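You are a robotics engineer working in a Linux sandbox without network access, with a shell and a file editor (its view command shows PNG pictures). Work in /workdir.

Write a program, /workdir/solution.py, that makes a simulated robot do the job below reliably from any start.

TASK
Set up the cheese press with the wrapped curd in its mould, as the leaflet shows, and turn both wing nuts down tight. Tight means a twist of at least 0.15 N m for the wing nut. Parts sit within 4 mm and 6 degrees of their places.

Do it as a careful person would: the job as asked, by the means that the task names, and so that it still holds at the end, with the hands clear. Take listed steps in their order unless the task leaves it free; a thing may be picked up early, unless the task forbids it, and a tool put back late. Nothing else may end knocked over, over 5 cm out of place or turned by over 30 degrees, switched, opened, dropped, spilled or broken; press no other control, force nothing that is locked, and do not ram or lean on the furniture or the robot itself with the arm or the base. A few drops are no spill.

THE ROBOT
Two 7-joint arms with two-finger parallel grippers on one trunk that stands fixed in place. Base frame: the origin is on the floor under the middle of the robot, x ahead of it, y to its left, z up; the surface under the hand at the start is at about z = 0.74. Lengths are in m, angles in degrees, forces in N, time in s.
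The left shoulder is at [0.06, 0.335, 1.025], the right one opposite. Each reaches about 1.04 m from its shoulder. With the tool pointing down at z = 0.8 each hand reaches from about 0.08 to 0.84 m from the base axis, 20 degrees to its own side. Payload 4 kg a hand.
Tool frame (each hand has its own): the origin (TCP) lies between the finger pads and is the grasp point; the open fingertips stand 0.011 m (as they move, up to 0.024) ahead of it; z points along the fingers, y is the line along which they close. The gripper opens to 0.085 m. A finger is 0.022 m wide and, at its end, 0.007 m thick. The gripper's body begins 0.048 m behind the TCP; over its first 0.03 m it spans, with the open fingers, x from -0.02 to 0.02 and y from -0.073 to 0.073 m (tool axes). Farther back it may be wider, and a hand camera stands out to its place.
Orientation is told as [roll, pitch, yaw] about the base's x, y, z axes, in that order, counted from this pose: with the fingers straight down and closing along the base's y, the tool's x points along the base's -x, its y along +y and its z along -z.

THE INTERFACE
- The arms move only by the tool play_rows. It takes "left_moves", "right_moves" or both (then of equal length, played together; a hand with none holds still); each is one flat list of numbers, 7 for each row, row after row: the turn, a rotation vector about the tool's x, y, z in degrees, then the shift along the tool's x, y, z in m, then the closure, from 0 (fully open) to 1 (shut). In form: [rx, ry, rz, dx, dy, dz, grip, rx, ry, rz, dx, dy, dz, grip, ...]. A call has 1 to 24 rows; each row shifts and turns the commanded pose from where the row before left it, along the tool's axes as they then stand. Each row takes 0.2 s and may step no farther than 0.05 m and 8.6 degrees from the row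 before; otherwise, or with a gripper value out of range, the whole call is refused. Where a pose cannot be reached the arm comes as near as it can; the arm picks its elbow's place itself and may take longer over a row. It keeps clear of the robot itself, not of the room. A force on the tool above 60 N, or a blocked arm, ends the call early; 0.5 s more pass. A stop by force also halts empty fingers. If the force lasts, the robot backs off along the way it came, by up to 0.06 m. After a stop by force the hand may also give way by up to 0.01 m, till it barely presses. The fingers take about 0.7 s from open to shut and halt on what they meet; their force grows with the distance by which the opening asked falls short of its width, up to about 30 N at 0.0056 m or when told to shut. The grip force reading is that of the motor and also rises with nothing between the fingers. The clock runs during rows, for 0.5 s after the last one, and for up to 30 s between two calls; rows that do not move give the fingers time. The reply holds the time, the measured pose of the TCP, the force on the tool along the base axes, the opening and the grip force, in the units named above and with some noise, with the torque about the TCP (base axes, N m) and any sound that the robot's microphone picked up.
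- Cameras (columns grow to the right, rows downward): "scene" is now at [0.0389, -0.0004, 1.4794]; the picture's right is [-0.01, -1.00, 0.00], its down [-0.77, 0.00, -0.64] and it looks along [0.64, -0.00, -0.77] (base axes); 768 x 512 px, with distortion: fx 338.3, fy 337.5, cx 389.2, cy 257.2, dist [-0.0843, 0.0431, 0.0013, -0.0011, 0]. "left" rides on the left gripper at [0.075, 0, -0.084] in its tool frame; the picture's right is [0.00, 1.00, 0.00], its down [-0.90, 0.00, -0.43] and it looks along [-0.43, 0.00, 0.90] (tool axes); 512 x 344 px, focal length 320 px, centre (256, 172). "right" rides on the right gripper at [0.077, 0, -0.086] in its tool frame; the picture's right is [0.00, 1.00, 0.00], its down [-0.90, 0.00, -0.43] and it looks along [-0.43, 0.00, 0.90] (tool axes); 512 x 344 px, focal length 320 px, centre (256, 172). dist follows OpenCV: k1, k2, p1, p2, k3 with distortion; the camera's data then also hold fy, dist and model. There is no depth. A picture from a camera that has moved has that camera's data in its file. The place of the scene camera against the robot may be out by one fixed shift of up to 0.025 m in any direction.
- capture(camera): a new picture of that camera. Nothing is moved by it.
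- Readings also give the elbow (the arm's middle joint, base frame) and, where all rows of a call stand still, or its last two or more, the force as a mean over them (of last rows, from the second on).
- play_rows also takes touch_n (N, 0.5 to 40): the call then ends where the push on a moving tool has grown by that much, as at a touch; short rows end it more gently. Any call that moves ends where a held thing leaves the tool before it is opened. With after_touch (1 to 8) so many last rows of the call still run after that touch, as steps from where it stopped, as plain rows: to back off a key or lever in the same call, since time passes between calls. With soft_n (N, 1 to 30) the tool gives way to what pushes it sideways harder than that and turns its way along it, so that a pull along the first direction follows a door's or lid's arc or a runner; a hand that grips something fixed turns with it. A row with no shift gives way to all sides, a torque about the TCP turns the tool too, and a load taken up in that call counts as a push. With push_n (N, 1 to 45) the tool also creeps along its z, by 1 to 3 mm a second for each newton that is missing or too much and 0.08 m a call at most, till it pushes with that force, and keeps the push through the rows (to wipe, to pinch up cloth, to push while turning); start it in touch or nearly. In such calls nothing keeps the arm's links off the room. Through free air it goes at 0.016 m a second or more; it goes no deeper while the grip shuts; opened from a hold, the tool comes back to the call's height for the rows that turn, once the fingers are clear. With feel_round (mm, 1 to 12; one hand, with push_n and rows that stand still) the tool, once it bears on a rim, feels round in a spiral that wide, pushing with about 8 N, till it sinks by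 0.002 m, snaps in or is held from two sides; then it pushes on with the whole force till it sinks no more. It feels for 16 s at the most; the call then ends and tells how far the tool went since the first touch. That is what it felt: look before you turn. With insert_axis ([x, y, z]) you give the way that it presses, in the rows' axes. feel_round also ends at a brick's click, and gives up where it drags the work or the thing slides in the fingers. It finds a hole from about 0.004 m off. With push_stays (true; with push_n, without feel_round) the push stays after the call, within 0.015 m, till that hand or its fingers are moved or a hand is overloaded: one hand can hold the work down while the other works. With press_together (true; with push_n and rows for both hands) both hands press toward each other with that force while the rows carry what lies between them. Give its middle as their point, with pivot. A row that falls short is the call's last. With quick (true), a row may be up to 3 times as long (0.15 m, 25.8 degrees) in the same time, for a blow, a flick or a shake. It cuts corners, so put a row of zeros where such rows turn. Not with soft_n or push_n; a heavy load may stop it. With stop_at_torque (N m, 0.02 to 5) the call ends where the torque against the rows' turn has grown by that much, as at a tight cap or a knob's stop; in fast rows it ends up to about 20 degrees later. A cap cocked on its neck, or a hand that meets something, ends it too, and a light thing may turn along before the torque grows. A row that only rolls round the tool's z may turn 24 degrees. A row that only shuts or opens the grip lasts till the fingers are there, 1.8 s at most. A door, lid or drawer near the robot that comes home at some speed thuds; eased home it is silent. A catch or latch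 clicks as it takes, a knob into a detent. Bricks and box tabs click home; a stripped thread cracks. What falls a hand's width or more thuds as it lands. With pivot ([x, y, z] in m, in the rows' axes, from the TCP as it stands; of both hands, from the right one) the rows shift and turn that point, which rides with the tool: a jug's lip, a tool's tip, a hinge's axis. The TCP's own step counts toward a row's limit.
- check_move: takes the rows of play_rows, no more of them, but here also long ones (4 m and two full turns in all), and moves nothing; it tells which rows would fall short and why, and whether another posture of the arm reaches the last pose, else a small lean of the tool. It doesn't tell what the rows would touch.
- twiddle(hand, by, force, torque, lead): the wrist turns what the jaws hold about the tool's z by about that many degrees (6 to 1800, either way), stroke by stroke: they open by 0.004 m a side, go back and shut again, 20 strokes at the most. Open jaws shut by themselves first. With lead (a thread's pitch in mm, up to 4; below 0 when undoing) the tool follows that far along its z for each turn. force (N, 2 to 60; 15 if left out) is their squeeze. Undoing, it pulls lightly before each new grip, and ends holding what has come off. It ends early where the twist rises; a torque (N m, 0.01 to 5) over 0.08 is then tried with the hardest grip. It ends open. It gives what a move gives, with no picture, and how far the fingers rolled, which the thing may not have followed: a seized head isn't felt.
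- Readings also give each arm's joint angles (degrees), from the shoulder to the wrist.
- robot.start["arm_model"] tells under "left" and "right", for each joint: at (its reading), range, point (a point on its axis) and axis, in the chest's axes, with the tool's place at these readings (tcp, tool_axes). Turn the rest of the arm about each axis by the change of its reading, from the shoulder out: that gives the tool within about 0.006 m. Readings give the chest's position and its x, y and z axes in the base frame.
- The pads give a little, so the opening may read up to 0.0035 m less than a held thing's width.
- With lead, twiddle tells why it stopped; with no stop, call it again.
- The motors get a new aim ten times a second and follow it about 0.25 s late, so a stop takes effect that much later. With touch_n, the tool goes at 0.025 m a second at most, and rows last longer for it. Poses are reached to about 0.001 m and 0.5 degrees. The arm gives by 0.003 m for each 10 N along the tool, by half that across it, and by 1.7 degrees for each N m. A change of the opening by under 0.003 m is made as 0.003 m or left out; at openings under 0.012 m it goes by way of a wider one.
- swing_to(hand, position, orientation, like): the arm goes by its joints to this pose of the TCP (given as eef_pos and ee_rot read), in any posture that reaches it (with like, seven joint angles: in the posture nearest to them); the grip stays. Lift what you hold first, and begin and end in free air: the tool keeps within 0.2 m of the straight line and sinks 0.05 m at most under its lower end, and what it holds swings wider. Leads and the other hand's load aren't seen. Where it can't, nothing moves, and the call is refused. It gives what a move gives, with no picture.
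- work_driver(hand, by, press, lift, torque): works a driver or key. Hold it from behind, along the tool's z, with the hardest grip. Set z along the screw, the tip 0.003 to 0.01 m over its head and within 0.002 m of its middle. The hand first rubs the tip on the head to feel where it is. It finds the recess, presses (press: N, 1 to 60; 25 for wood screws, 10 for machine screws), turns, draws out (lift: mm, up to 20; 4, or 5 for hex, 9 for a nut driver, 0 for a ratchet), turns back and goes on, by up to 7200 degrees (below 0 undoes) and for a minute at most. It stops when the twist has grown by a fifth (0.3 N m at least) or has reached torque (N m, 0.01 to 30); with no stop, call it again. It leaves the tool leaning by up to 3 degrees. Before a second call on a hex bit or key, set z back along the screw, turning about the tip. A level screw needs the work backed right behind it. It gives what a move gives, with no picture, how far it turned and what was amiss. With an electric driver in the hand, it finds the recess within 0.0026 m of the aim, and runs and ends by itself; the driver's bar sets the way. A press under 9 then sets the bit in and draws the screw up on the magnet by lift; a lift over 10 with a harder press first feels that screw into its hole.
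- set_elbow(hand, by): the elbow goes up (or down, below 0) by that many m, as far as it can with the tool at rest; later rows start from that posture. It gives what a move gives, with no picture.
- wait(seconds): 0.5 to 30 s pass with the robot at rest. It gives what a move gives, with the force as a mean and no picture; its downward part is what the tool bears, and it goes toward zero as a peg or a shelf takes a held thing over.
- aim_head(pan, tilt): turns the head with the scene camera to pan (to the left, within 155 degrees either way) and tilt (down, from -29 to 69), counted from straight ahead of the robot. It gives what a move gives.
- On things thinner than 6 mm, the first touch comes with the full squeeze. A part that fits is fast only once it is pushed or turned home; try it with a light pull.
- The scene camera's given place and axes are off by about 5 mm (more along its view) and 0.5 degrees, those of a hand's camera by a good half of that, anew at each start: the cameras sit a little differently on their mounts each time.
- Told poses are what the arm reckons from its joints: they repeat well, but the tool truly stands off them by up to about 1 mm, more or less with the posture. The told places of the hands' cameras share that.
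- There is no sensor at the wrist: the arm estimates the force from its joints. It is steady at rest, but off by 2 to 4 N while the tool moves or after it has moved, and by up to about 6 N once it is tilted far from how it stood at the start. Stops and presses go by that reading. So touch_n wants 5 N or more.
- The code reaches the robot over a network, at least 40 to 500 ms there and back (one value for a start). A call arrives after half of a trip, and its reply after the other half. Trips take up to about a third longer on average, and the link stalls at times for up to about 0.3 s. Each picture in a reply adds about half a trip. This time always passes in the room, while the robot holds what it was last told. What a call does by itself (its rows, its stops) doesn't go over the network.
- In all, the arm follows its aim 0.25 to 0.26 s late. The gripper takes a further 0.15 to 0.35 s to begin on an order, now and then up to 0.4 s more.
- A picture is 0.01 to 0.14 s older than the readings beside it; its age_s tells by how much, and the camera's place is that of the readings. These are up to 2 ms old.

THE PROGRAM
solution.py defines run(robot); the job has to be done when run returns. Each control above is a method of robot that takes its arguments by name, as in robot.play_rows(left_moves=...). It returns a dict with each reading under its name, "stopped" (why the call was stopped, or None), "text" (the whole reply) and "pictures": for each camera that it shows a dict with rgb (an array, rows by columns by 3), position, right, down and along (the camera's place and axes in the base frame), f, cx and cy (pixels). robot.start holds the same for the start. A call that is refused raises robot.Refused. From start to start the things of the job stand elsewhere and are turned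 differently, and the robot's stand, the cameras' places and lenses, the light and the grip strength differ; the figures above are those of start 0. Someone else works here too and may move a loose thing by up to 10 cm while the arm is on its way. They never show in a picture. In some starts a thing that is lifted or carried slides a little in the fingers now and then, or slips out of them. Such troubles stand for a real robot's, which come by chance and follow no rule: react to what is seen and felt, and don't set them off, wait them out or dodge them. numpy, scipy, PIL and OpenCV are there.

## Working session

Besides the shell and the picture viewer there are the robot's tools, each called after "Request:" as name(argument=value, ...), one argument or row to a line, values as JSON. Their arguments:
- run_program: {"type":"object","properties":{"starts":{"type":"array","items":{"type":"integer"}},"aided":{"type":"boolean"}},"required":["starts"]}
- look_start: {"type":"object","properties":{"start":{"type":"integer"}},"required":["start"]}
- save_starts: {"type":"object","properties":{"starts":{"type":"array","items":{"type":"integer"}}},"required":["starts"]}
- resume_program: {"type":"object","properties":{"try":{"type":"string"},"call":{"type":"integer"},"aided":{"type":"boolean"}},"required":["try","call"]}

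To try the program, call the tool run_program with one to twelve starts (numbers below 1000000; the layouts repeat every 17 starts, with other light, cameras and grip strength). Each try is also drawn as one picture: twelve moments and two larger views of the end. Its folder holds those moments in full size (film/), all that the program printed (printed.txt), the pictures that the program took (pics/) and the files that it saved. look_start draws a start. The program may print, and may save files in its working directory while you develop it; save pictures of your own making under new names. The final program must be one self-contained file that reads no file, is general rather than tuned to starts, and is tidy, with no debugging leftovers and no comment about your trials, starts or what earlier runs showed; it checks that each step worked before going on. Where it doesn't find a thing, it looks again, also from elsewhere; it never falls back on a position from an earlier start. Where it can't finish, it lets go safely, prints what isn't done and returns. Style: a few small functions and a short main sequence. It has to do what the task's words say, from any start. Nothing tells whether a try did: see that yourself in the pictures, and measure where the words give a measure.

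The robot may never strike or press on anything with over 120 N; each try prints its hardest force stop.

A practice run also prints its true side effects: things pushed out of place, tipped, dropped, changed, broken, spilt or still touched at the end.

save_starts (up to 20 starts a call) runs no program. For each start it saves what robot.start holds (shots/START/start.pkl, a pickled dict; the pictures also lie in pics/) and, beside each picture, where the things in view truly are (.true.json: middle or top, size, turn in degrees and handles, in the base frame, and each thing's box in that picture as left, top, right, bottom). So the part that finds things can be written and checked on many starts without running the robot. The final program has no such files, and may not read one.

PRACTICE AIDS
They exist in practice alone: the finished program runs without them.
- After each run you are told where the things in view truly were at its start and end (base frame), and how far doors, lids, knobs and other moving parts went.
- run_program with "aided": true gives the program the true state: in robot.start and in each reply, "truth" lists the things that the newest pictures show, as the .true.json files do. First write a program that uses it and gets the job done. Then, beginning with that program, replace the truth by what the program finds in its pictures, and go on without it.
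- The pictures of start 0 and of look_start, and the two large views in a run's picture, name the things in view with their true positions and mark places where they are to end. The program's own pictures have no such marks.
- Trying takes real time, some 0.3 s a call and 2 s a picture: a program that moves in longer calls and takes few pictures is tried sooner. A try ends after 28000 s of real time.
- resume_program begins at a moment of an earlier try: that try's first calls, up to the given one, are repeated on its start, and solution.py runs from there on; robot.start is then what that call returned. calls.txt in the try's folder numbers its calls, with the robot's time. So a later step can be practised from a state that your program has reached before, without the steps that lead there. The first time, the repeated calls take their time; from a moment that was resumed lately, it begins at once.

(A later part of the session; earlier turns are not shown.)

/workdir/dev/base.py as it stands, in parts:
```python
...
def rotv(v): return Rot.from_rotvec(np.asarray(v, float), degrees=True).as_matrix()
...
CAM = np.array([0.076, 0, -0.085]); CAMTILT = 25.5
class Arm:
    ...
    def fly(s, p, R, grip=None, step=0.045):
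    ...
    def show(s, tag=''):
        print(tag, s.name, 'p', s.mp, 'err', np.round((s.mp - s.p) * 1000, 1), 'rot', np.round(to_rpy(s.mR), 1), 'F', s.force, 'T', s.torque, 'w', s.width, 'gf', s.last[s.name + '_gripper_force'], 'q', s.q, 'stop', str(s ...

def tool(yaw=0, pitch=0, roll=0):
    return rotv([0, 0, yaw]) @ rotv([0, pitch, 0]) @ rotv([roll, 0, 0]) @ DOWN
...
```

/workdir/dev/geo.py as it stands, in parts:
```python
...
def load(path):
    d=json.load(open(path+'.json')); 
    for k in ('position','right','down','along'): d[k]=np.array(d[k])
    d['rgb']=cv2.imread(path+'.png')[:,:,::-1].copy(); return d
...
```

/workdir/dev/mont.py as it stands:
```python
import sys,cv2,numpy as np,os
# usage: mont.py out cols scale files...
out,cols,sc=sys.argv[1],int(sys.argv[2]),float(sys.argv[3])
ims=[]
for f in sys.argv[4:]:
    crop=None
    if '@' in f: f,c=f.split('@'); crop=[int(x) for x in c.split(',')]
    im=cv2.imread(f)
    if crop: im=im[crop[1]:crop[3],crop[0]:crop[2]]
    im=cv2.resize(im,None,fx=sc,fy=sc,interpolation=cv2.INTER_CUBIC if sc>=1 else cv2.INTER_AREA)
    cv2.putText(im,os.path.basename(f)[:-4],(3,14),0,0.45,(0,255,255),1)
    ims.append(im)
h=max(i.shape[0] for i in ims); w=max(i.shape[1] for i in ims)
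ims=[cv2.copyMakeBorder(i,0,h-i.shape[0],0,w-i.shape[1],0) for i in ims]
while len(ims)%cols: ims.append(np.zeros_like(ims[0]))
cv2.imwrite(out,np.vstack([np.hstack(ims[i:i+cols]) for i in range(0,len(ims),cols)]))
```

```bash
cd /workdir; cut -c1-250 runs/017_start0/printed.txt | sed "s/'block'.*//"
```

```text
     Tz [-0.08 -0.08 -0.15 -0.12 -0.13 -0.04 -0.09 -0.15] mean -0.105
turn yaw 109.9 lag 14 F [-0.3  1.9  0.9] Tz 0.14 w 0.0178 [0.348, -0.069, 0.893] 0.882 {'base': ([0.345, 0.009, 0.822], -88.0, 0), 'bar': ([0.344, 0.009, 0.873], -88.0, 0)}
     Tz [0.07 0.1  0.16 0.11 0.07 0.07 0.12 0.13] mean 0.104
turn yaw 100.0 lag 22 F [ 1.3 -0.2  0. ] Tz 0.27 w 0.0166 [0.348, -0.069, 0.893] 0.882 {'base': ([0.345, 0.009, 0.822], -88.0, 0), 
     Tz [0.17 0.15 0.1  0.22 0.09 0.1  0.17 0.21] mean 0.151
turn yaw 90.1 lag 23 F [ 0.5 -0.9  0. ] Tz 0.33 w 0.0163 [0.348, -0.069, 0.893] 0.882 {'base': ([0.345, 0.009, 0.822], -88.0, 0), 'bar': ([0.344, 0.009, 0.873], -88.0, 0)}
     Tz [0.25 0.22 0.27 0.22 0.1  0.11 0.16 0.19] mean 0.190
turn yaw 80.1 lag 24 F [0.1 0.  0.5] Tz 0.25 w 0.0166 [0.348, -0.069, 0.893] 0.882 {'base': ([0.345, 0.009, 0.822], -88.0, 0), 'bar': ([0.344, 0.009, 0.873], -88.0, 0)}
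     Tz [0.24 0.23 0.25 0.31 0.18 0.24 0.11 0.16] mean 0.215
turn yaw 70.4 lag 25 F [-0.6 -0.8  0.5] Tz 0.35 w 0.0166 [0.348, -0.069, 0.893] 0.882 {'base': ([0.345, 0.009, 0.822], -88.0, 0), 
     Tz [0.28 0.15 0.02 0.05 0.31 0.   0.12 0.1 ] mean 0.129
turn yaw 60.2 lag 27 F [-0.3 -0.2  0.7] Tz 0.39 w 0.0166 [0.348, -0.069, 0.893] 0.882 {'base': ([0.345, 0.009, 0.822], -88.0, 0), 
     Tz [0.34 0.08 0.35 0.36 0.06 0.09 0.16 0.2 ] mean 0.205
     Tz [-0.11 -0.1  -0.09 -0.11 -0.1  -0.1  -0.1  -0.1 ] mean -0.101
   fly [ 13.  26. -40. 108.  20.  53.  23.] 0.0 -205
     Tz [0.03 0.03 0.02 0.02 0.02 0.02 0.02 0.02] mean 0.022
shut yaw -95.1 lag 1 F [-0.7 -0.2  0.6] Tz 0.11 w 0.0181 [0.348, -0.069, 0.893] 0.882 {'base': ([0.345, 0.009, 0.822], -88.0, 0), 
     Tz [-0.02  0.05  0.03 -0.12 -0.01 -0.02 -0.05  0.13] mean -0.001
turn yaw -105.3 lag 11 F [ 0.2 -1.1  0.3] Tz -0.04 w 0.0178 [0.348, -0.069, 0.893] 0.882 {'base': ([0.345, 0.009, 0.822], -88.0, 0), 
     Tz [-0.01  0.05  0.03  0.01  0.04 -0.04 -0.11 -0.12] mean -0.019
turn yaw -115.0 lag 21 F [ 1.  -0.6  0.7] Tz 0.32 w 0.0166 [0.348, -0.069, 0.893] 0.882 {'base': ([0.345, 0.009, 0.822], -88.0, 0), 
     Tz [0.29 0.23 0.17 0.22 0.12 0.28 0.21 0.22] mean 0.218
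turn yaw -124.6 lag 28 F [ 1.3 -0.9  1.7] Tz 0.17 w 0.017 [0.348, -0.069, 0.893] 0.882 {'base': ([0.345, 0.009, 0.822], -88.0, 0), 
     Tz [ 0.31  0.03  0.01  0.08  0.26  0.   -0.04  0.24] mean 0.111
turn yaw -134.1 lag 28 F [0.8 1.7 0.5] Tz 0.51 w 0.017 [0.348, -0.069, 0.893] 0.882 {'base': ([0.345, 0.009, 0.822], -88.0, 0), 
     Tz [0.15 0.29 0.14 0.12 0.15 0.01 0.29 0.01] mean 0.145
turn yaw -144.1 lag 29 F [0.6 1.3 0.8] Tz 0.59 w 0.0178 [0.348, -0.07, 0.893] 0.882 {'base': ([0.345, 0.008, 0.822], -88.0, 0), 
     Tz [0.44 0.13 0.27 0.29 0.1  0.03 0.24 0.21] mean 0.214
turn yaw -154.3 lag 29 F [-1.8  2.4  0.7] Tz 0.6 w 0.0178 [0.346, -0.069, 0.893] 0.882 {'base': ([0.348, 0.009, 0.822], -91.0, 0), 
     Tz [0.55 0.47 0.35 0.52 0.27 0.53 0.29 0.45] mean 0.429
turn yaw -164.6 lag 29 F [ 0.   2.7 -0.1] Tz 0.55 w 0.017 [0.348, -0.068, 0.893] 0.882 {'base': ([0.362, 0.009, 0.822], -100.0, 0), 
     Tz [0.47 0.36 0.43 0.29 0.54 0.27 0.38 0.49] mean 0.404
     Tz [0.12 0.13 0.12 0.12 0.11 0.12 0.11 0.12] mean 0.119
   fly [ 33.  36. -40.  81.  23.  71. -15.] 0.0 -45
   fly [ 31.  39. -40.  76.  25.  74.  50.] 0.0 -61
     Tz [-0.01 -0.01  0.    0.   -0.01 -0.01  0.   -0.01] mean -0.006
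twiddle yaw -83.9 lag 24 F [ 0.1 -0.7  1.1] Tz -0.05 w 0.0281 [0.378, 0.085, 0.893] 0.882 {'base': ([0.362, 0.008, 0.822], -101.0, 0), 'bar': ([0.362, 0.008, 0.873], -101.0, 0)}
       ['fingers rolled: 22.0', 'strokes: 2', 'stopped: the twist at the wrist rose to the torque asked for']
clock: 1046.9
left_eef_pos: [0.3995, 0.3484, 1.0003]
left_ee_rot: [0.3, 0.0, 92.1]
left_contact_force: [-0.8, -2.6, 1.1]
left_mean force: [-0.77, -2.68, 1.01]
left_torque: [0.51, -0.44, -0.17]
left_gripper_width: 0.0851
left_gripper_force: 0.1
left_joint angles: [-27.0, 9.4, -27.3, 106.4, 4.6, 65.7, 85.9]
left_elbow: [0.116, 0.3651, 1.4401]
right_eef_pos: [0.3777, 0.0848, 0.9112]
right_ee_rot: [0.0, 0.2, -83.9]
right_contact_force: [0.1, -0.7, 1.1]
right_mean force: [0.24, -0.56, 1.07]
right_torque: [0.2, -0.12, -0.05]
right_gripper_width: 0.0281
right_gripper_force: 0.0
right_joint angles: [33.5, 39.9, -33.2, 81.6, 22.7, 65.1, 26.0]
right_elbow: [0.2861, -0.188, 1.3499]
chest position: [-0.0, 0.0, 1.0248]
chest axes: [[1.0, 0.0, 0.0], [0.0, 1.0, 0.0], [0.0, 0.0, 1.0]]
head pan, tilt: [-0.3, 50.4]
fingers rolled: 22.0
strokes: 2
stopped: the twist at the wrist rose to the torque asked for
```

```bash
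cd /workdir
mkdir -p pics; python dev/mont.py pics/m.png 4 1.15 $(for i in $(seq 1 16); do echo shots/$i/pics/000_scene.png@230,160,580,360; done)
python - <<'EOF'
import json
for i in range(17):
    T=json.load(open(f'/workdir/shots/{i}/pics/000_scene.true.json'))['things']
    for c in ('left','right'):
        for t in json.load(open(f'/workdir/shots/{i}/pics/000_{c}.true.json'))['things']:
            if not any(t['centre']==u['centre'] for u in T): T.append(t)
    print(i,' '.join('%s(%.2f,%.2f,%d,%d)'%(t['name'].split()[-1],t['centre'][0],t['centre'][1],t.get('yaw',0),t.get('tilt',0)) for t in T if t['name'].split()[-1] in('nut','board','base','bar','mould')), [t['name'] for t in T if t['name'].split()[-1] not in('nut','board','base','bar','mould','dish','curd','follower','block')])
EOF
```

```text
0 base(0.63,-0.02,-87,0) mould(0.66,-0.19,-87,0) bar(0.52,-0.03,-87,0) nut(0.49,-0.17,42,90) nut(0.64,-0.29,-81,90) board(0.60,-0.02,-87,0) ['teal t-shirt']
1 base(0.65,0.10,-89,0) mould(0.66,-0.08,62,0) bar(0.53,0.10,-89,0) nut(0.43,-0.17,176,90) nut(0.53,-0.18,48,90) board(0.61,0.10,-89,0) ['teal t-shirt', 'cheese press leaflet']
2 base(0.70,-0.00,96,0) mould(0.71,-0.19,142,0) bar(0.53,0.00,-93,0) nut(0.42,-0.05,107,90) nut(0.50,-0.28,92,90) board(0.61,-0.00,-93,0) ['teal t-shirt']
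3 base(0.63,0.00,-90,0) mould(0.70,-0.17,-170,0) bar(0.52,0.00,-90,0) nut(0.45,-0.10,74,0) nut(0.56,-0.27,-80,90) board(0.60,0.00,-90,0) []
4 base(0.69,-0.10,-88,0) mould(0.72,-0.28,-165,0) bar(0.57,-0.10,-88,0) nut(0.48,-0.16,175,90) nut(0.76,-0.38,-70,90) board(0.66,-0.10,-88,0) []
5 base(0.63,-0.07,-91,0) mould(0.69,-0.29,161,0) bar(0.52,-0.07,-91,0) nut(0.49,-0.23,39,90) nut(0.46,-0.32,116,89) board(0.60,-0.07,-91,0) []
6 base(0.63,0.03,-90,0) mould(0.73,-0.19,-166,0) bar(0.51,0.03,-90,0) nut(0.56,-0.13,22,90) nut(0.55,-0.27,-121,90) board(0.60,0.03,-90,0) []
7 base(0.66,-0.02,172,1) mould(0.66,0.10,98,0) bar(0.51,0.02,-94,0) nut(0.47,-0.12,-81,90) nut(0.49,-0.29,-120,88) board(0.59,0.01,-94,0) []
8 base(0.65,0.06,83,0) mould(0.73,-0.16,-72,0) bar(0.51,0.01,-86,0) nut(0.46,-0.09,-58,133) nut(0.73,-0.27,-145,90) board(0.60,0.01,-86,0) ['teal t-shirt']
9 base(0.64,-0.04,-90,0) mould(0.65,-0.20,-176,0) bar(0.52,-0.04,-90,0) nut(0.46,-0.07,174,90) nut(0.58,-0.25,169,90) board(0.60,-0.04,-90,0) ['teal t-shirt']
10 base(0.63,0.02,88,0) mould(0.75,-0.18,160,15) bar(0.52,0.01,-91,0) nut(0.45,-0.07,35,90) nut(0.48,-0.28,122,90) board(0.61,0.01,-91,0) ['teal t-shirt']
11 base(0.69,-0.04,-90,0) mould(0.80,-0.22,43,15) bar(0.57,-0.04,-90,0) nut(0.53,-0.21,170,90) nut(0.64,-0.19,-113,90) board(0.66,-0.04,-90,0) []
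12 base(0.68,0.06,98,0) mould(0.69,-0.18,-96,0) bar(0.53,-0.03,-91,0) nut(0.42,-0.18,-135,90) nut(0.53,-0.32,-56,90) board(0.61,-0.03,-91,0) []
13 base(0.70,0.11,-91,0) mould(0.74,-0.05,30,0) bar(0.58,0.12,-91,0) nut(0.50,-0.06,109,90) nut(0.57,-0.15,-73,90) board(0.67,0.11,-91,0) []
14 base(0.71,-0.03,-168,0) mould(0.73,-0.19,86,0) bar(0.57,-0.04,-90,0) nut(0.49,-0.14,106,90) nut(0.76,-0.29,4,90) board(0.66,-0.04,-90,0) []
15 base(0.72,-0.05,-81,0) mould(0.78,-0.24,92,0) bar(0.58,-0.03,-91,0) nut(0.55,-0.19,81,90) nut(0.52,-0.30,10,90) board(0.66,-0.03,-91,0) []
16 base(0.69,0.01,-90,0) mould(0.81,-0.20,80,12) bar(0.57,0.01,-90,0) nut(0.63,-0.18,102,90) nut(0.76,-0.28,-37,90) board(0.66,0.01,-90,0) []
```

View /workdir/pics/m.png

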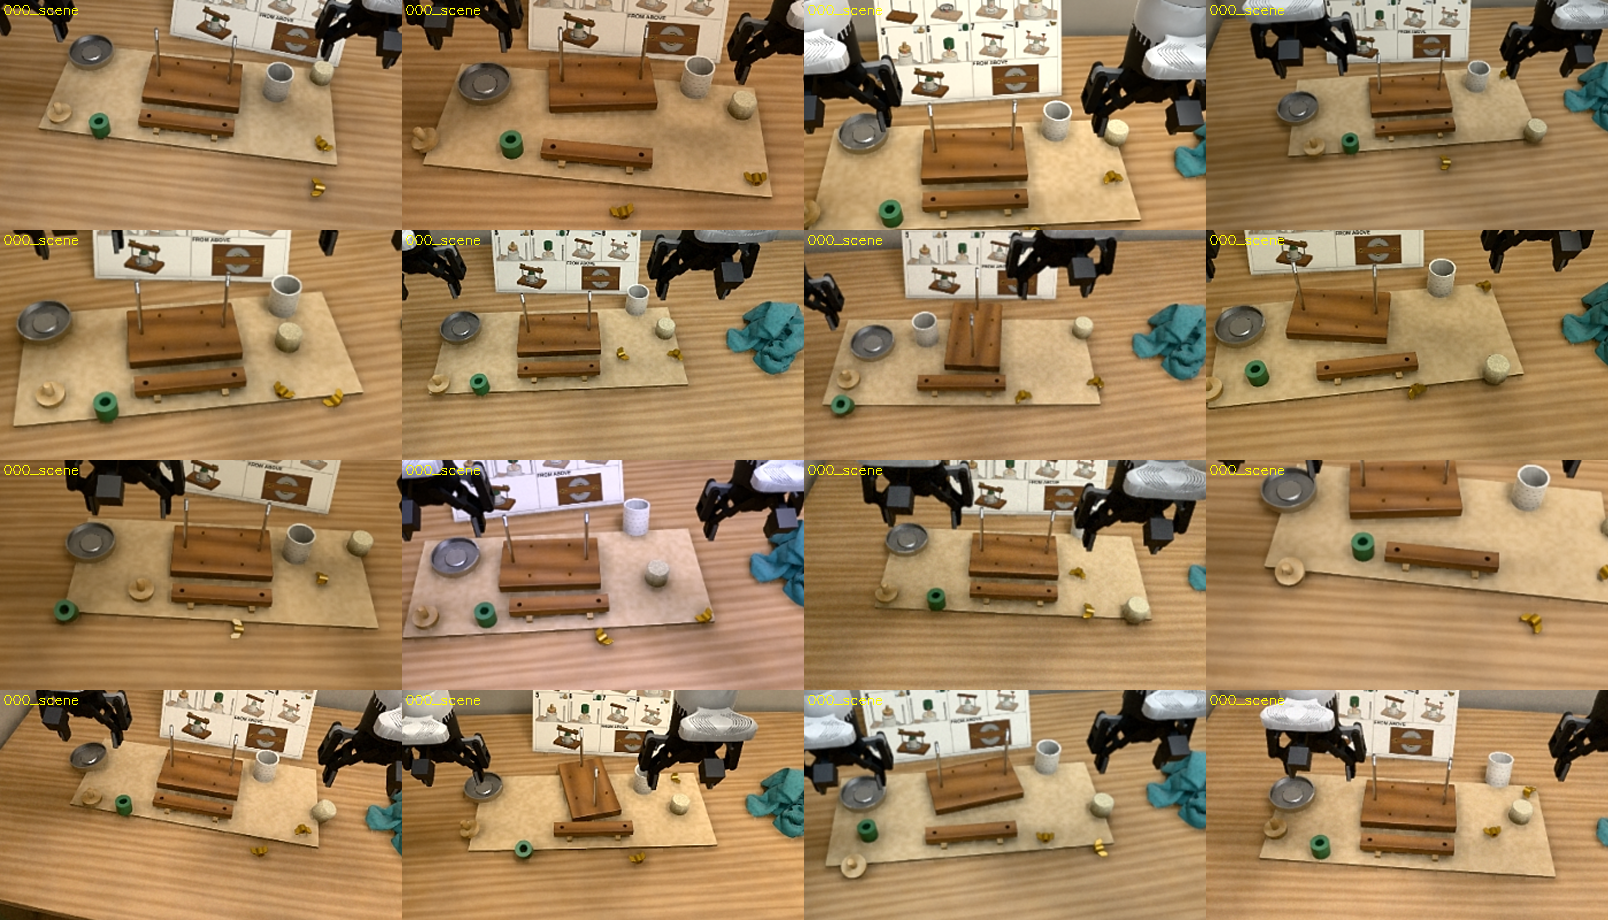

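```bash
cd /workdir; cat > dev/c1.py <<'EOF'
def run(robot):
    log = []
    arms = {n: Arm(robot, n) for n in ('left', 'right')}
    R = tool(180) @ rotv([0, 25.5, 0])
    print(R[:, 2], R @ np.array([-0.43, 0, 0.903]))
    for n, sg in (('right', -1), ('left', 1)):
        A = arms[n]; A.fly([0.42, sg * 0.38, 1.05], R)
    for n, sg in (('right', -1), ('left', 1)):
        A = arms[n]
        for x, y in ((0.68, 0.36), (0.68, 0.18), (0.68, 0.0), (0.48, 0.0), (0.34, 0.0), (0.48, 0.18), (0.48, 0.36)):
            A.fly(np.array([x, sg * y, 1.14]) - R @ CAM, R); A.show()
            r = robot.capture(camera=n); pic = r['pictures'][n]
            log.append(dict(arm=n, pic=pic, truth=r['truth'], p=r[n + '_eef_pos'], rot=r[n + '_ee_rot'], w=r[n + '_gripper_width']))
        A.fly([0.42, sg * 0.38, 1.05], R)
    pickle.dump(dict(log=log, start={k: v for k, v in robot.start.items() if k != 'pictures'}), open('survey.pkl', 'wb'))
EOF
cat dev/base.py dev/c1.py > solution.py; python - <<'EOF'
exec(open('/workdir/dev/base.py').read())
R = tool(180) @ rotv([0, 25.5, 0]); print(R[:,2], R@np.array([-0.43,0,0.903]))
EOF
python dev/mont.py pics/m.png 4 0.8 runs/003_start0/pics/0[0-6][0-9]_right.png runs/003_start0/pics/0[3-6]*_left.png
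```

```text
[ 0.4305 -0.     -0.9026] [ 0.0006 -0.     -1.0002]
```

Request:
run_program(
  starts=[0,1,2,3,4,5,6,7,8],
  aided=true,
)

```text
start 0: the program crashed; ended at 14 s after 4 calls; force stops 0; side effects: none; picture: runs/018_start0/film.png
truly, at the start (base frame, m): cheese press base middle [0.632, -0.018, 0.831], turned -87.0 degrees; drip dish middle [0.63, 0.207, 0.758], turned -87.0 degrees; cheese mould middle [0.662, -0.192, 0.782], turned -87.0 degrees; wrapped curd middle [0.495, -0.312, 0.769], turned -176.0 degrees; wooden follower middle [0.468, 0.231, 0.769], turned -164.0 degrees; push block middle [0.473, 0.105, 0.766], turned -175.0 degrees; pressing bar middle [0.518, -0.025, 0.768], turned -87.0 degrees; wing nut middle [0.494, -0.175, 0.758], turned 42.0 degrees; wing nut middle [0.637, -0.291, 0.758], turned -81.0 degrees; teal t-shirt middle [0.608, -0.589, 0.775], its own corners (two of the hem, then the upper outer ends) [[0.633, -0.649, 0.741], [0.586, -0.599, 0.741], [0.619, -0.483, 0.741], [0.648, -0.565, 0.741]], the middle of its top edge [0.63, -0.573, 0.817], 17% lying open; cheese press parts board middle [0.603, -0.02, 0.749], turned -87.0 degrees
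truly, at the end (base frame, m): cheese press base middle [0.632, -0.018, 0.831], turned -87.0 degrees; drip dish middle [0.63, 0.207, 0.758], turned -87.0 degrees; cheese mould middle [0.662, -0.192, 0.782], turned -87.0 degrees; wrapped curd middle [0.495, -0.312, 0.769], turned -176.0 degrees; wooden follower middle [0.468, 0.231, 0.769], turned -164.0 degrees; push block middle [0.473, 0.105, 0.766], turned -175.0 degrees; pressing bar middle [0.518, -0.025, 0.768], turned -87.0 degrees; wing nut middle [0.494, -0.175, 0.758], turned 42.0 degrees; wing nut middle [0.637, -0.291, 0.758], turned -81.0 degrees; teal t-shirt middle [0.608, -0.589, 0.775], its own corners (two of the hem, then the upper outer ends) [[0.633, -0.649, 0.741], [0.586, -0.599, 0.741], [0.619, -0.483, 0.741], [0.648, -0.565, 0.741]], the middle of its top edge [0.63, -0.573, 0.817], 17% lying open; cheese press leaflet middle [0.893, -0.125, 0.873], turned -86.0 degrees; cheese press parts board middle [0.603, -0.02, 0.749], turned -87.0 degrees
[ 0.4305 -0.     -0.9026] [ 0.0006 -0.     -1.0002]
   fly [-62. -10. -40. 118. -21.  47.  32.] 0.0 180
   fly [-62. -10. -40. 118. -21.  47.  32.] 0.0 -180
   fly [-30.  28. -40.  86.  25.  48. -16.] 0.0 0
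 right p [ 0.6467 -0.3608  1.0315] err [-1.3 -0.8  0.9] rot [   0.2   25.5 -179.9] F [0.3 0.7 0.2] T [-0.16  0.07  0.13] w 0.0851 gf 0.1 q [-29.6  27.1 -39.5  86.3  24.7  48.2 -15.5] stop None t 13.5
Traceback (most recent call last):
  File "solution.py", line 135, in run
    log.append(dict(arm=n, pic=pic, truth=r['truth'], p=r[n + '_eef_pos'], rot=r[n + '_ee_rot'], w=r[n + '_gripper_width']))
                                                        ~^^^^^^^^^^^^^^^^
KeyError: 'right_eef_pos'

start 1: the program crashed; ended at 13 s after 4 calls; force stops 0; side effects: none; picture: runs/018_start1/film.png
truly, at the start (base frame, m): cheese press base middle [0.645, 0.103, 0.831], turned -89.0 degrees; drip dish middle [0.707, 0.36, 0.758], turned 73.0 degrees; cheese mould middle [0.661, -0.08, 0.782], turned 62.0 degrees; wrapped curd middle [0.719, -0.182, 0.769], turned -88.0 degrees; wooden follower middle [0.517, 0.371, 0.769], turned 6.0 degrees; push block middle [0.495, 0.275, 0.766], turned -171.0 degrees; pressing bar middle [0.53, 0.101, 0.768], turned -89.0 degrees; wing nut middle [0.433, -0.168, 0.749], turned 176.0 degrees; wing nut middle [0.53, -0.18, 0.758], turned 48.0 degrees; cheese press parts board middle [0.615, 0.102, 0.749], turned -89.0 degrees; teal t-shirt middle [0.609, -0.489, 0.775], its own corners (two of the hem, then the upper outer ends) [[0.633, -0.549, 0.741], [0.586, -0.499, 0.741], [0.619, -0.383, 0.741], [0.648, -0.465, 0.741]], the middle of its top edge [0.63, -0.473, 0.817], 17% lying open; cheese press leaflet middle [0.887, -0.03, 0.873], turned -96.0 degrees
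truly, at the end (base frame, m): cheese press base middle [0.645, 0.103, 0.831], turned -89.0 degrees; drip dish middle [0.707, 0.36, 0.758], turned 73.0 degrees; cheese mould middle [0.661, -0.08, 0.782], turned 62.0 degrees; wrapped curd middle [0.719, -0.182, 0.769], turned -88.0 degrees; wooden follower middle [0.517, 0.371, 0.769], turned 6.0 degrees; push block middle [0.495, 0.275, 0.766], turned -171.0 degrees; pressing bar middle [0.53, 0.101, 0.768], turned -89.0 degrees; wing nut middle [0.433, -0.168, 0.749], turned 176.0 degrees; wing nut middle [0.53, -0.18, 0.758], turned 48.0 degrees; teal t-shirt middle [0.609, -0.489, 0.775], its own corners (two of the hem, then the upper outer ends) [[0.633, -0.549, 0.741], [0.586, -0.499, 0.741], [0.619, -0.383, 0.741], [0.648, -0.465, 0.741]], the middle of its top edge [0.63, -0.473, 0.817], 17% lying open
[ 0.4305 -0.     -0.9026] [ 0.0006 -0.     -1.0002]
   fly [-62. -10. -40. 118. -21.  47.  32.] 0.0 180
   fly [-62. -10. -40. 118. -21.  47.  32.] 0.0 -180
   fly [-30.  27. -40.  86.  25.  48. -16.] 0.0001 0
 right p [ 0.6474 -0.3581  1.0306] err [-0.6  1.9  0. ] rot [   0.    25.5 -179.6] F [ 0.5 -1.5  0.3] T [-0.07 -0.18  0.19] w 0.0851 gf 0.1 q [-12.1  22.8 -12.1  87.    5.   45.2  -0.3] stop None t 13.0
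Traceback (most recent call last):
  File "solution.py", line 135, in run
    log.append(dict(arm=n, pic=pic, truth=r['truth'], p=r[n + '_eef_pos'], rot=r[n + '_ee_rot'], w=r[n + '_gripper_width']))
                                                        ~^^^^^^^^^^^^^^^^
KeyError: 'right_eef_pos'

start 2: the program crashed; ended at 13 s after 4 calls; force stops 0; side effects: none; picture: runs/018_start2/film.png
truly, at the start (base frame, m): cheese press base middle [0.7, -0.001, 0.831], turned 96.0 degrees; drip dish middle [0.691, 0.235, 0.758], turned -35.0 degrees; cheese mould middle [0.712, -0.192, 0.782], turned 142.0 degrees; wrapped curd middle [0.654, -0.277, 0.769], turned -110.0 degrees; wooden follower middle [0.545, 0.323, 0.766], turned 73.0 degrees; push block middle [0.536, 0.155, 0.766], turned -16.0 degrees; pressing bar middle [0.525, 0.001, 0.768], turned -93.0 degrees; wing nut middle [0.423, -0.046, 0.749], turned 107.0 degrees; wing nut middle [0.496, -0.279, 0.758], turned 92.0 degrees; cheese press parts board middle [0.61, -0.003, 0.749], turned -93.0 degrees; teal t-shirt middle [0.608, -0.539, 0.775], its own corners (two of the hem, then the upper outer ends) [[0.633, -0.599, 0.741], [0.586, -0.549, 0.741], [0.619, -0.433, 0.741], [0.648, -0.515, 0.741]], the middle of its top edge [0.63, -0.523, 0.817], 17% lying open
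truly, at the end (base frame, m): cheese press base middle [0.7, -0.001, 0.831], turned 96.0 degrees; drip dish middle [0.691, 0.235, 0.758], turned -35.0 degrees; cheese mould middle [0.712, -0.192, 0.782], turned 142.0 degrees; wrapped curd middle [0.654, -0.277, 0.769], turned -110.0 degrees; wooden follower middle [0.545, 0.323, 0.766], turned 73.0 degrees; push block middle [0.536, 0.155, 0.766], turned -16.0 degrees; pressing bar middle [0.525, 0.001, 0.768], turned -93.0 degrees; wing nut middle [0.423, -0.046, 0.749], turned 107.0 degrees; wing nut middle [0.496, -0.279, 0.758], turned 92.0 degrees; teal t-shirt middle [0.608, -0.539, 0.775], its own corners (two of the hem, then the upper outer ends) [[0.633, -0.599, 0.741], [0.586, -0.549, 0.741], [0.619, -0.433, 0.741], [0.648, -0.515, 0.741]], the middle of its top edge [0.63, -0.523, 0.817], 17% lying open; cheese press leaflet middle [0.9, -0.051, 0.873], turned -92.0 degrees
[ 0.4305 -0.     -0.9026] [ 0.0006 -0.     -1.0002]
   fly [-62. -10. -40. 118. -21.  47.  32.] 0.0 180
   fly [-62. -10. -40. 118. -21.  47.  32.] 0.0 -180
   fly [-30.  27. -40.  86.  25.  48. -16.] 0.0 0
 right p [ 0.6474 -0.3596  1.0317] err [-0.6  0.4  1.1] rot [  -0.1   25.6 -179.6] F [-0.8  0.9  0.4] T [-0.19 -0.06 -0.05] w 0.0853 gf 0.0 q [-26.4  25.9 -33.9  86.3  20.   47.1 -11.6] stop None t 13.1
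Traceback (most recent call last):
  File "solution.py", line 135, in run
    log.append(dict(arm=n, pic=pic, truth=r['truth'], p=r[n + '_eef_pos'], rot=r[n + '_ee_rot'], w=r[n + '_gripper_width']))
                                                        ~^^^^^^^^^^^^^^^^
KeyError: 'right_eef_pos'

start 3: the program crashed; ended at 15 s after 4 calls; force stops 0; side effects: none; picture: runs/018_start3/film.png
truly, at the start (base frame, m): cheese press base middle [0.63, 0.004, 0.831], turned -90.0 degrees; drip dish middle [0.702, 0.243, 0.758], turned 104.0 degrees; cheese mould middle [0.698, -0.174, 0.782], turned -170.0 degrees; wrapped curd middle [0.671, -0.301, 0.769], turned 43.0 degrees; wooden follower middle [0.504, 0.324, 0.766], turned 69.0 degrees; push block middle [0.492, 0.158, 0.766], turned -14.0 degrees; pressing bar middle [0.515, 0.003, 0.768], turned -90.0 degrees; wing nut middle [0.452, -0.103, 0.751], turned 74.0 degrees; wing nut middle [0.562, -0.27, 0.758], turned -80.0 degrees; cheese press parts board middle [0.6, 0.004, 0.749], turned -90.0 degrees
truly, at the end (base frame, m): cheese press base middle [0.63, 0.004, 0.831], turned -90.0 degrees; drip dish middle [0.702, 0.243, 0.758], turned 104.0 degrees; cheese mould middle [0.698, -0.174, 0.782], turned -170.0 degrees; wrapped curd middle [0.671, -0.301, 0.769], turned 43.0 degrees; wooden follower middle [0.504, 0.324, 0.766], turned 69.0 degrees; push block middle [0.492, 0.158, 0.766], turned -14.0 degrees; pressing bar middle [0.515, 0.003, 0.768], turned -90.0 degrees; wing nut middle [0.452, -0.103, 0.751], turned 74.0 degrees; wing nut middle [0.562, -0.27, 0.758], turned -80.0 degrees; teal t-shirt middle [0.608, -0.539, 0.775], its own corners (two of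 the hem, then the upper outer ends) [[0.633, -0.599, 0.741], [0.586, -0.549, 0.741], [0.619, -0.433, 0.741], [0.648, -0.515, 0.741]], the middle of its top edge [0.63, -0.523, 0.817], 17% lying open
[ 0.4305 -0.     -0.9026] [ 0.0006 -0.     -1.0002]
   fly [-62. -10. -40. 118. -21.  47.  32.] 0.0 180
   fly [-62. -10. -40. 118. -21.  47.  32.] 0.0 -180
   fly [-30.  27. -40.  86.  25.  48. -16.] 0.0 0
 right p [ 0.6472 -0.3604  1.0313] err [-0.8 -0.4  0.7] rot [  0.   25.7 179.9] F [1.3 1.4 0.9] T [-0.22  0.14  0.03] w 0.0853 gf 0.0 q [-30.2  27.3 -40.5  86.4  25.4  48.  -16.2] stop None t 13.9
Traceback (most recent call last):
  File "solution.py", line 135, in run
    log.append(dict(arm=n, pic=pic, truth=r['truth'], p=r[n + '_eef_pos'], rot=r[n + '_ee_rot'], w=r[n + '_gripper_width']))
                                                        ~^^^^^^^^^^^^^^^^
KeyError: 'right_eef_pos'

start 4: the program crashed; ended at 14 s after 4 calls; force stops 0; side effects: none; picture: runs/018_start4/film.png
truly, at the start (base frame, m): cheese press base middle [0.687, -0.097, 0.831], turned -88.0 degrees; drip dish middle [0.661, 0.198, 0.758], turned 54.0 degrees; cheese mould middle [0.724, -0.285, 0.782], turned -165.0 degrees; wrapped curd middle [0.544, -0.393, 0.769], turned -2.0 degrees; wooden follower middle [0.534, 0.144, 0.769], turned 169.0 degrees; push block middle [0.533, 0.057, 0.766], turned 63.0 degrees; pressing bar middle [0.572, -0.1, 0.768], turned -88.0 degrees; wing nut middle [0.478, -0.162, 0.749], turned 175.0 degrees; wing nut middle [0.755, -0.377, 0.758], turned -70.0 degrees; cheese press parts board middle [0.657, -0.097, 0.749], turned -88.0 degrees
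truly, at the end (base frame, m): cheese press base middle [0.687, -0.097, 0.831], turned -88.0 degrees; drip dish middle [0.661, 0.198, 0.758], turned 54.0 degrees; cheese mould middle [0.724, -0.285, 0.782], turned -165.0 degrees; wrapped curd middle [0.544, -0.393, 0.769], turned -2.0 degrees; wooden follower middle [0.534, 0.144, 0.769], turned 169.0 degrees; push block middle [0.533, 0.057, 0.766], turned 63.0 degrees; pressing bar middle [0.572, -0.1, 0.768], turned -88.0 degrees; wing nut middle [0.478, -0.162, 0.749], turned 175.0 degrees; wing nut middle [0.755, -0.377, 0.758], turned -70.0 degrees; teal t-shirt middle [0.658, -0.639, 0.775], its own corners (two of the hem, then the upper outer ends) [[0.683, -0.699, 0.741], [0.636, -0.649, 0.741], [0.669, -0.533, 0.741], [0.698, -0.615, 0.741]], the middle of its top edge [0.68, -0.623, 0.817], 17% lying open; cheese press parts board middle [0.657, -0.097, 0.749], turned -88.0 degrees; cheese press leaflet middle [0.935, -0.079, 0.873], turned -92.0 degrees
[ 0.4305 -0.     -0.9026] [ 0.0006 -0.     -1.0002]
   fly [-62. -10. -40. 118. -21.  47.  32.] 0.0 180
   fly [-62. -10. -40. 118. -21.  47.  32.] 0.0 -180
   fly [-30.  27. -40.  86.  25.  48. -16.] 0.0 0
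 right p [ 0.6478 -0.3601  1.0317] err [-0.2 -0.1  1.1] rot [   0.    25.6 -179.7] F [-0.6  1.1  0.9] T [-0.2  0.1  0. ] w 0.0852 gf 0.0 q [-147.2  -34.9 -113.3   85.9  -49.2   60.3   41.7] stop None t 13.8
Traceback (most recent call last):
  File "solution.py", line 135, in run
    log.append(dict(arm=n, pic=pic, truth=r['truth'], p=r[n + '_eef_pos'], rot=r[n + '_ee_rot'], w=r[n + '_gripper_width']))
                                                        ~^^^^^^^^^^^^^^^^
KeyError: 'right_eef_pos'

start 5: the program crashed; ended at 13 s after 4 calls; force stops 0; side effects: none; picture: runs/018_start5/film.png
truly, at the start (base frame, m): cheese press base middle [0.634, -0.074, 0.831], turned -91.0 degrees; drip dish middle [0.704, 0.194, 0.758], turned -22.0 degrees; cheese mould middle [0.693, -0.287, 0.782], turned 161.0 degrees; wrapped curd middle [0.596, -0.272, 0.769], turned -106.0 degrees; wooden follower middle [0.527, 0.173, 0.769], turned -71.0 degrees; push block middle [0.485, 0.075, 0.766], turned 25.0 degrees; pressing bar middle [0.519, -0.073, 0.768], turned -91.0 degrees; wing nut middle [0.486, -0.234, 0.758], turned 39.0 degrees; wing nut middle [0.463, -0.324, 0.749], turned 116.0 degrees; cheese press parts board middle [0.604, -0.074, 0.749], turned -91.0 degrees
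truly, at the end (base frame, m): cheese press base middle [0.634, -0.074, 0.831], turned -91.0 degrees; drip dish middle [0.704, 0.194, 0.758], turned -22.0 degrees; cheese mould middle [0.693, -0.287, 0.782], turned 161.0 degrees; wrapped curd middle [0.596, -0.272, 0.769], turned -106.0 degrees; wooden follower middle [0.527, 0.173, 0.769], turned -71.0 degrees; push block middle [0.485, 0.075, 0.766], turned 25.0 degrees; pressing bar middle [0.519, -0.073, 0.768], turned -91.0 degrees; wing nut middle [0.486, -0.234, 0.758], turned 39.0 degrees; wing nut middle [0.463, -0.324, 0.749], turned 116.0 degrees; teal t-shirt middle [0.608, -0.639, 0.775], its own corners (two of the hem, then the upper outer ends) [[0.633, -0.699, 0.741], [0.586, -0.649, 0.741], [0.619, -0.533, 0.741], [0.648, -0.615, 0.741]], the middle of its top edge [0.63, -0.623, 0.817], 17% lying open; cheese press leaflet middle [0.898, -0.126, 0.873], turned -99.0 degrees; cheese press parts board middle [0.604, -0.074, 0.749], turned -91.0 degrees
[ 0.4305 -0.     -0.9026] [ 0.0006 -0.     -1.0002]
   fly [-62. -10. -40. 118. -21.  47.  32.] 0.0 180
   fly [-62. -10. -40. 118. -21.  47.  32.] 0.0 -180
   fly [-30.  27. -40.  86.  25.  48. -16.] 0.0 0
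 right p [ 0.6473 -0.3593  1.0314] err [-0.7  0.7  0.8] rot [   0.4   25.6 -179.8] F [-2.   0.7  0.4] T [-0.06 -0.23 -0.1 ] w 0.0851 gf 0.1 q [-30.7  27.8 -42.   86.2  27.   48.6 -17.3] stop None t 13.2
Traceback (most recent call last):
  File "solution.py", line 135, in run
    log.append(dict(arm=n, pic=pic, truth=r['truth'], p=r[n + '_eef_pos'], rot=r[n + '_ee_rot'], w=r[n + '_gripper_width']))
                                                        ~^^^^^^^^^^^^^^^^
KeyError: 'right_eef_pos'

start 6: the program crashed; ended at 13 s after 4 calls; force stops 0; side effects: none; picture: runs/018_start6/film.png
truly, at the start (base frame, m): cheese press base middle [0.628, 0.028, 0.831], turned -90.0 degrees; drip dish middle [0.664, 0.292, 0.758], turned -72.0 degrees; cheese mould middle [0.727, -0.188, 0.782], turned -166.0 degrees; wrapped curd middle [0.631, -0.251, 0.769], turned -4.0 degrees; wooden follower middle [0.486, 0.312, 0.769], turned 163.0 degrees; push block middle [0.477, 0.211, 0.766], turned 139.0 degrees; pressing bar middle [0.513, 0.027, 0.768], turned -90.0 degrees; wing nut middle [0.56, -0.131, 0.758], turned 22.0 degrees; wing nut middle [0.553, -0.266, 0.758], turned -121.0 degrees; cheese press parts board middle [0.598, 0.027, 0.749], turned -90.0 degrees
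truly, at the end (base frame, m): cheese press base middle [0.628, 0.028, 0.831], turned -90.0 degrees; drip dish middle [0.664, 0.292, 0.758], turned -72.0 degrees; cheese mould middle [0.727, -0.188, 0.782], turned -166.0 degrees; wrapped curd middle [0.631, -0.251, 0.769], turned -4.0 degrees; wooden follower middle [0.486, 0.312, 0.769], turned 163.0 degrees; push block middle [0.477, 0.211, 0.766], turned 139.0 degrees; pressing bar middle [0.513, 0.027, 0.768], turned -90.0 degrees; wing nut middle [0.56, -0.131, 0.758], turned 22.0 degrees; wing nut middle [0.553, -0.266, 0.758], turned -121.0 degrees; teal t-shirt middle [0.608, -0.539, 0.775], its own corners (two of the hem, then the upper outer ends) [[0.633, -0.599, 0.741], [0.586, -0.549, 0.741], [0.619, -0.433, 0.741], [0.648, -0.515, 0.741]], the middle of its top edge [0.63, -0.523, 0.817], 17% lying open
[ 0.4305 -0.     -0.9026] [ 0.0006 -0.     -1.0002]
   fly [-62. -10. -40. 118. -21.  47.  32.] 0.0 180
   fly [-62. -10. -40. 118. -21.  47.  32.] 0.0 -180
   fly [-30.  27. -40.  86.  25.  48. -16.] 0.0001 0
 right p [ 0.6482 -0.3602  1.03  ] err [ 0.2 -0.2 -0.6] rot [   0.    25.5 -179.9] F [-0.7 -0.2  1.5] T [0.19 0.12 0.01] w 0.0853 gf 0.0 q [-23.   25.1 -28.5  86.4  16.5  46.3  -9.3] stop None t 12.8
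Traceback (most recent call last):
  File "solution.py", line 135, in run
    log.append(dict(arm=n, pic=pic, truth=r['truth'], p=r[n + '_eef_pos'], rot=r[n + '_ee_rot'], w=r[n + '_gripper_width']))
                                                        ~^^^^^^^^^^^^^^^^
KeyError: 'right_eef_pos'

start 7: the program crashed; ended at 13 s after 4 calls; force stops 0; side effects: none; picture: runs/018_start7/film.png
truly, at the start (base frame, m): cheese press base middle [0.656, -0.022, 0.83], turned 172.0 degrees; drip dish middle [0.65, 0.233, 0.758], turned -94.0 degrees; cheese mould middle [0.662, 0.099, 0.782], turned 98.0 degrees; wrapped curd middle [0.653, -0.294, 0.769], turned -27.0 degrees; wooden follower middle [0.543, 0.275, 0.769], turned -94.0 degrees; push block middle [0.472, 0.275, 0.763], turned 104.0 degrees; pressing bar middle [0.509, 0.017, 0.768], turned -94.0 degrees; wing nut middle [0.47, -0.116, 0.758], turned -81.0 degrees; wing nut middle [0.494, -0.289, 0.758], turned -120.0 degrees; cheese press parts board middle [0.594, 0.011, 0.749], turned -94.0 degrees
truly, at the end (base frame, m): cheese press base middle [0.656, -0.022, 0.83], turned 172.0 degrees; drip dish middle [0.65, 0.233, 0.758], turned -94.0 degrees; cheese mould middle [0.662, 0.099, 0.782], turned 98.0 degrees; wrapped curd middle [0.653, -0.294, 0.769], turned -27.0 degrees; wooden follower middle [0.543, 0.275, 0.769], turned -94.0 degrees; push block middle [0.472, 0.275, 0.763], turned 104.0 degrees; pressing bar middle [0.509, 0.017, 0.768], turned -94.0 degrees; wing nut middle [0.47, -0.116, 0.758], turned -81.0 degrees; wing nut middle [0.494, -0.289, 0.758], turned -120.0 degrees; teal t-shirt middle [0.608, -0.539, 0.775], its own corners (two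 of the hem, then the upper outer ends) [[0.633, -0.599, 0.741], [0.586, -0.549, 0.741], [0.619, -0.433, 0.741], [0.648, -0.515, 0.741]], the middle of its top edge [0.63, -0.523, 0.817], 17% lying open; cheese press leaflet middle [0.901, -0.053, 0.873], turned -94.0 degrees
[ 0.4305 -0.     -0.9026] [ 0.0006 -0.     -1.0002]
   fly [-62. -10. -40. 118. -21.  47.  32.] 0.0 180
   fly [-62. -10. -40. 118. -21.  47.  32.] 0.0 -180
   fly [-30.  28. -40.  86.  25.  48. -16.] 0.0 0
 right p [ 0.6481 -0.3584  1.0296] err [ 0.1  1.6 -1. ] rot [  0.   25.2 179.9] F [ 0.1 -0.2  0. ] T [-0.03  0.22 -0.18] w 0.0852 gf 0.1 q [-8.5 22.7 -7.  86.7  2.3 45.6  1.3] stop None t 12.5
Traceback (most recent call last):
  File "solution.py", line 135, in run
    log.append(dict(arm=n, pic=pic, truth=r['truth'], p=r[n + '_eef_pos'], rot=r[n + '_ee_rot'], w=r[n + '_gripper_width']))
                                                        ~^^^^^^^^^^^^^^^^
KeyError: 'right_eef_pos'

start 8: the program crashed; ended at 13 s after 4 calls; force stops 0; side effects: none; picture: runs/018_start8/film.png
truly, at the start (base frame, m): cheese press base middle [0.652, 0.063, 0.831], turned 83.0 degrees; drip dish middle [0.636, 0.278, 0.758], turned -168.0 degrees; cheese mould middle [0.735, -0.164, 0.782], turned -72.0 degrees; wrapped curd middle [0.492, -0.243, 0.769], turned -179.0 degrees; wooden follower middle [0.48, 0.313, 0.769], turned -155.0 degrees; push block middle [0.506, 0.221, 0.766], turned -26.0 degrees; pressing bar middle [0.512, 0.007, 0.768], turned -86.0 degrees; wing nut middle [0.463, -0.086, 0.75], turned -58.0 degrees; wing nut middle [0.731, -0.267, 0.758], turned -145.0 degrees; cheese press parts board middle [0.597, 0.014, 0.749], turned -86.0 degrees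; teal t-shirt middle [0.608, -0.539, 0.775], its own corners (two of the hem, then the upper outer ends) [[0.633, -0.599, 0.741], [0.586, -0.549, 0.741], [0.619, -0.433, 0.741], [0.648, -0.515, 0.741]], the middle of its top edge [0.63, -0.523, 0.817], 17% lying open
truly, at the end (base frame, m): cheese press base middle [0.652, 0.063, 0.831], turned 83.0 degrees; drip dish middle [0.636, 0.278, 0.758], turned -168.0 degrees; cheese mould middle [0.735, -0.164, 0.782], turned -72.0 degrees; wrapped curd middle [0.492, -0.243, 0.769], turned -179.0 degrees; wooden follower middle [0.48, 0.313, 0.769], turned -155.0 degrees; push block middle [0.506, 0.221, 0.766], turned -26.0 degrees; pressing bar middle [0.512, 0.007, 0.768], turned -86.0 degrees; wing nut middle [0.463, -0.086, 0.75], turned -58.0 degrees; wing nut middle [0.731, -0.267, 0.758], turned -145.0 degrees; teal t-shirt middle [0.608, -0.539, 0.775], its own corners (two of the hem, then the upper outer ends) [[0.633, -0.599, 0.741], [0.586, -0.549, 0.741], [0.619, -0.433, 0.741], [0.648, -0.515, 0.741]], the middle of its top edge [0.63, -0.523, 0.817], 17% lying open
[ 0.4305 -0.     -0.9026] [ 0.0006 -0.     -1.0002]
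   fly [-62. -10. -40. 118. -21.  47.  32.] 0.0 180
   fly [217. -63. -40. 118. -66. 117.  93.] 0.0 -180
   fly [-30.  27. -40.  86.  25.  48. -16.] 0.0 0
 right p [ 0.6482 -0.3596  1.0291] err [ 0.2  0.4 -1.5] rot [   0.2   25.  -179.8] F [0.5 1.1 0. ] T [-0.06  0.22  0.06] w 0.085 gf 0.1 q [-27.4  26.9 -36.4  85.8  22.6  48.2 -13.9] stop None t 12.4
Traceback (most recent call last):
  File "solution.py", line 135, in run
    log.append(dict(arm=n, pic=pic, truth=r['truth'], p=r[n + '_eef_pos'], rot=r[n + '_ee_rot'], w=r[n + '_gripper_width']))
                                                        ~^^^^^^^^^^^^^^^^
KeyError: 'right_eef_pos'
```

```bash
cd /workdir
cat > dev/c1.py <<'EOF'
def print(*a): pass
def run(robot):
    log = []
    arms = {n: Arm(robot, n) for n in ('left', 'right')}
    for n, sg in (('right', -1), ('left', 1)):
        A = arms[n]; A.fly([0.52, sg * 0.40, 1.03], tool(sg * 90)); A.fly([0.52, sg * 0.40, 1.03], tool(180))
    for n, sg in (('right', -1), ('left', 1)):
        A = arms[n]
        for y, lean in ((0.36, 0), (0.36, 25), (0.18, 25), (0.18, 0), (0, 0), (0, -12), (0, 25)):
            R = tool(180) @ rotv([0, lean, 0])
            A.fly(np.array([0.52, sg * y, 1.32]) + R[:, 2] * 0.3095, R)
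            r = robot.capture(camera=n); pic = r['pictures'][n]
            log.append(dict(arm=n, pic=pic, truth=r['truth'], p=A.mp, R=A.mR, w=A.width, q=A.q))
        A.fly([0.52, sg * 0.40, 1.03], tool(180))
    pickle.dump(dict(log=log, start={k: v for k, v in robot.start.items() if k != 'pictures'}), open('survey.pkl', 'wb'))
EOF
cat dev/base.py dev/c1.py > solution.py; rm -rf runs/018_*
```

```text
(no output)
```

Request:
run_program(
  starts=[0],
  aided=true,
)

```text
start 0: the program ran to its end; ended at 47 s after 34 calls; force stops 0; side effects: none; picture: runs/019_start0/film.png
truly, at the start (base frame, m): cheese press base middle [0.632, -0.018, 0.831], turned -87.0 degrees; drip dish middle [0.63, 0.207, 0.758], turned -87.0 degrees; cheese mould middle [0.662, -0.192, 0.782], turned -87.0 degrees; wrapped curd middle [0.495, -0.312, 0.769], turned -176.0 degrees; wooden follower middle [0.468, 0.231, 0.769], turned -164.0 degrees; push block middle [0.473, 0.105, 0.766], turned -175.0 degrees; pressing bar middle [0.518, -0.025, 0.768], turned -87.0 degrees; wing nut middle [0.494, -0.175, 0.758], turned 42.0 degrees; wing nut middle [0.637, -0.291, 0.758], turned -81.0 degrees; teal t-shirt middle [0.608, -0.589, 0.775], its own corners (two of the hem, then the upper outer ends) [[0.633, -0.649, 0.741], [0.586, -0.599, 0.741], [0.619, -0.483, 0.741], [0.648, -0.565, 0.741]], the middle of its top edge [0.63, -0.573, 0.817], 17% lying open; cheese press parts board middle [0.603, -0.02, 0.749], turned -87.0 degrees
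truly, at the end (base frame, m): cheese press base middle [0.632, -0.018, 0.831], turned -87.0 degrees; drip dish middle [0.63, 0.207, 0.758], turned -87.0 degrees; cheese mould middle [0.662, -0.192, 0.782], turned -87.0 degrees; wrapped curd middle [0.495, -0.312, 0.769], turned -176.0 degrees; wooden follower middle [0.468, 0.231, 0.769], turned -164.0 degrees; push block middle [0.473, 0.105, 0.766], turned -175.0 degrees; pressing bar middle [0.518, -0.025, 0.768], turned -87.0 degrees; wing nut middle [0.494, -0.175, 0.758], turned 42.0 degrees; wing nut middle [0.637, -0.291, 0.758], turned -81.0 degrees; teal t-shirt middle [0.608, -0.589, 0.775], its own corners (two of the hem, then the upper outer ends) [[0.633, -0.649, 0.741], [0.586, -0.599, 0.741], [0.619, -0.483, 0.741], [0.648, -0.565, 0.741]], the middle of its top edge [0.63, -0.573, 0.817], 17% lying open
```

```bash
cd /workdir; d=$(ls -d runs/*_start0 | tail -1); ls $d; python dev/mont.py pics/m.png 4 0.75 $(ls $d/pics/*_right.png | tail -7) $(ls $d/pics/*_left.png | tail -7)
```

```text
calls.txt
film
film.png
pics
printed.txt
solution.py
survey.pkl
```

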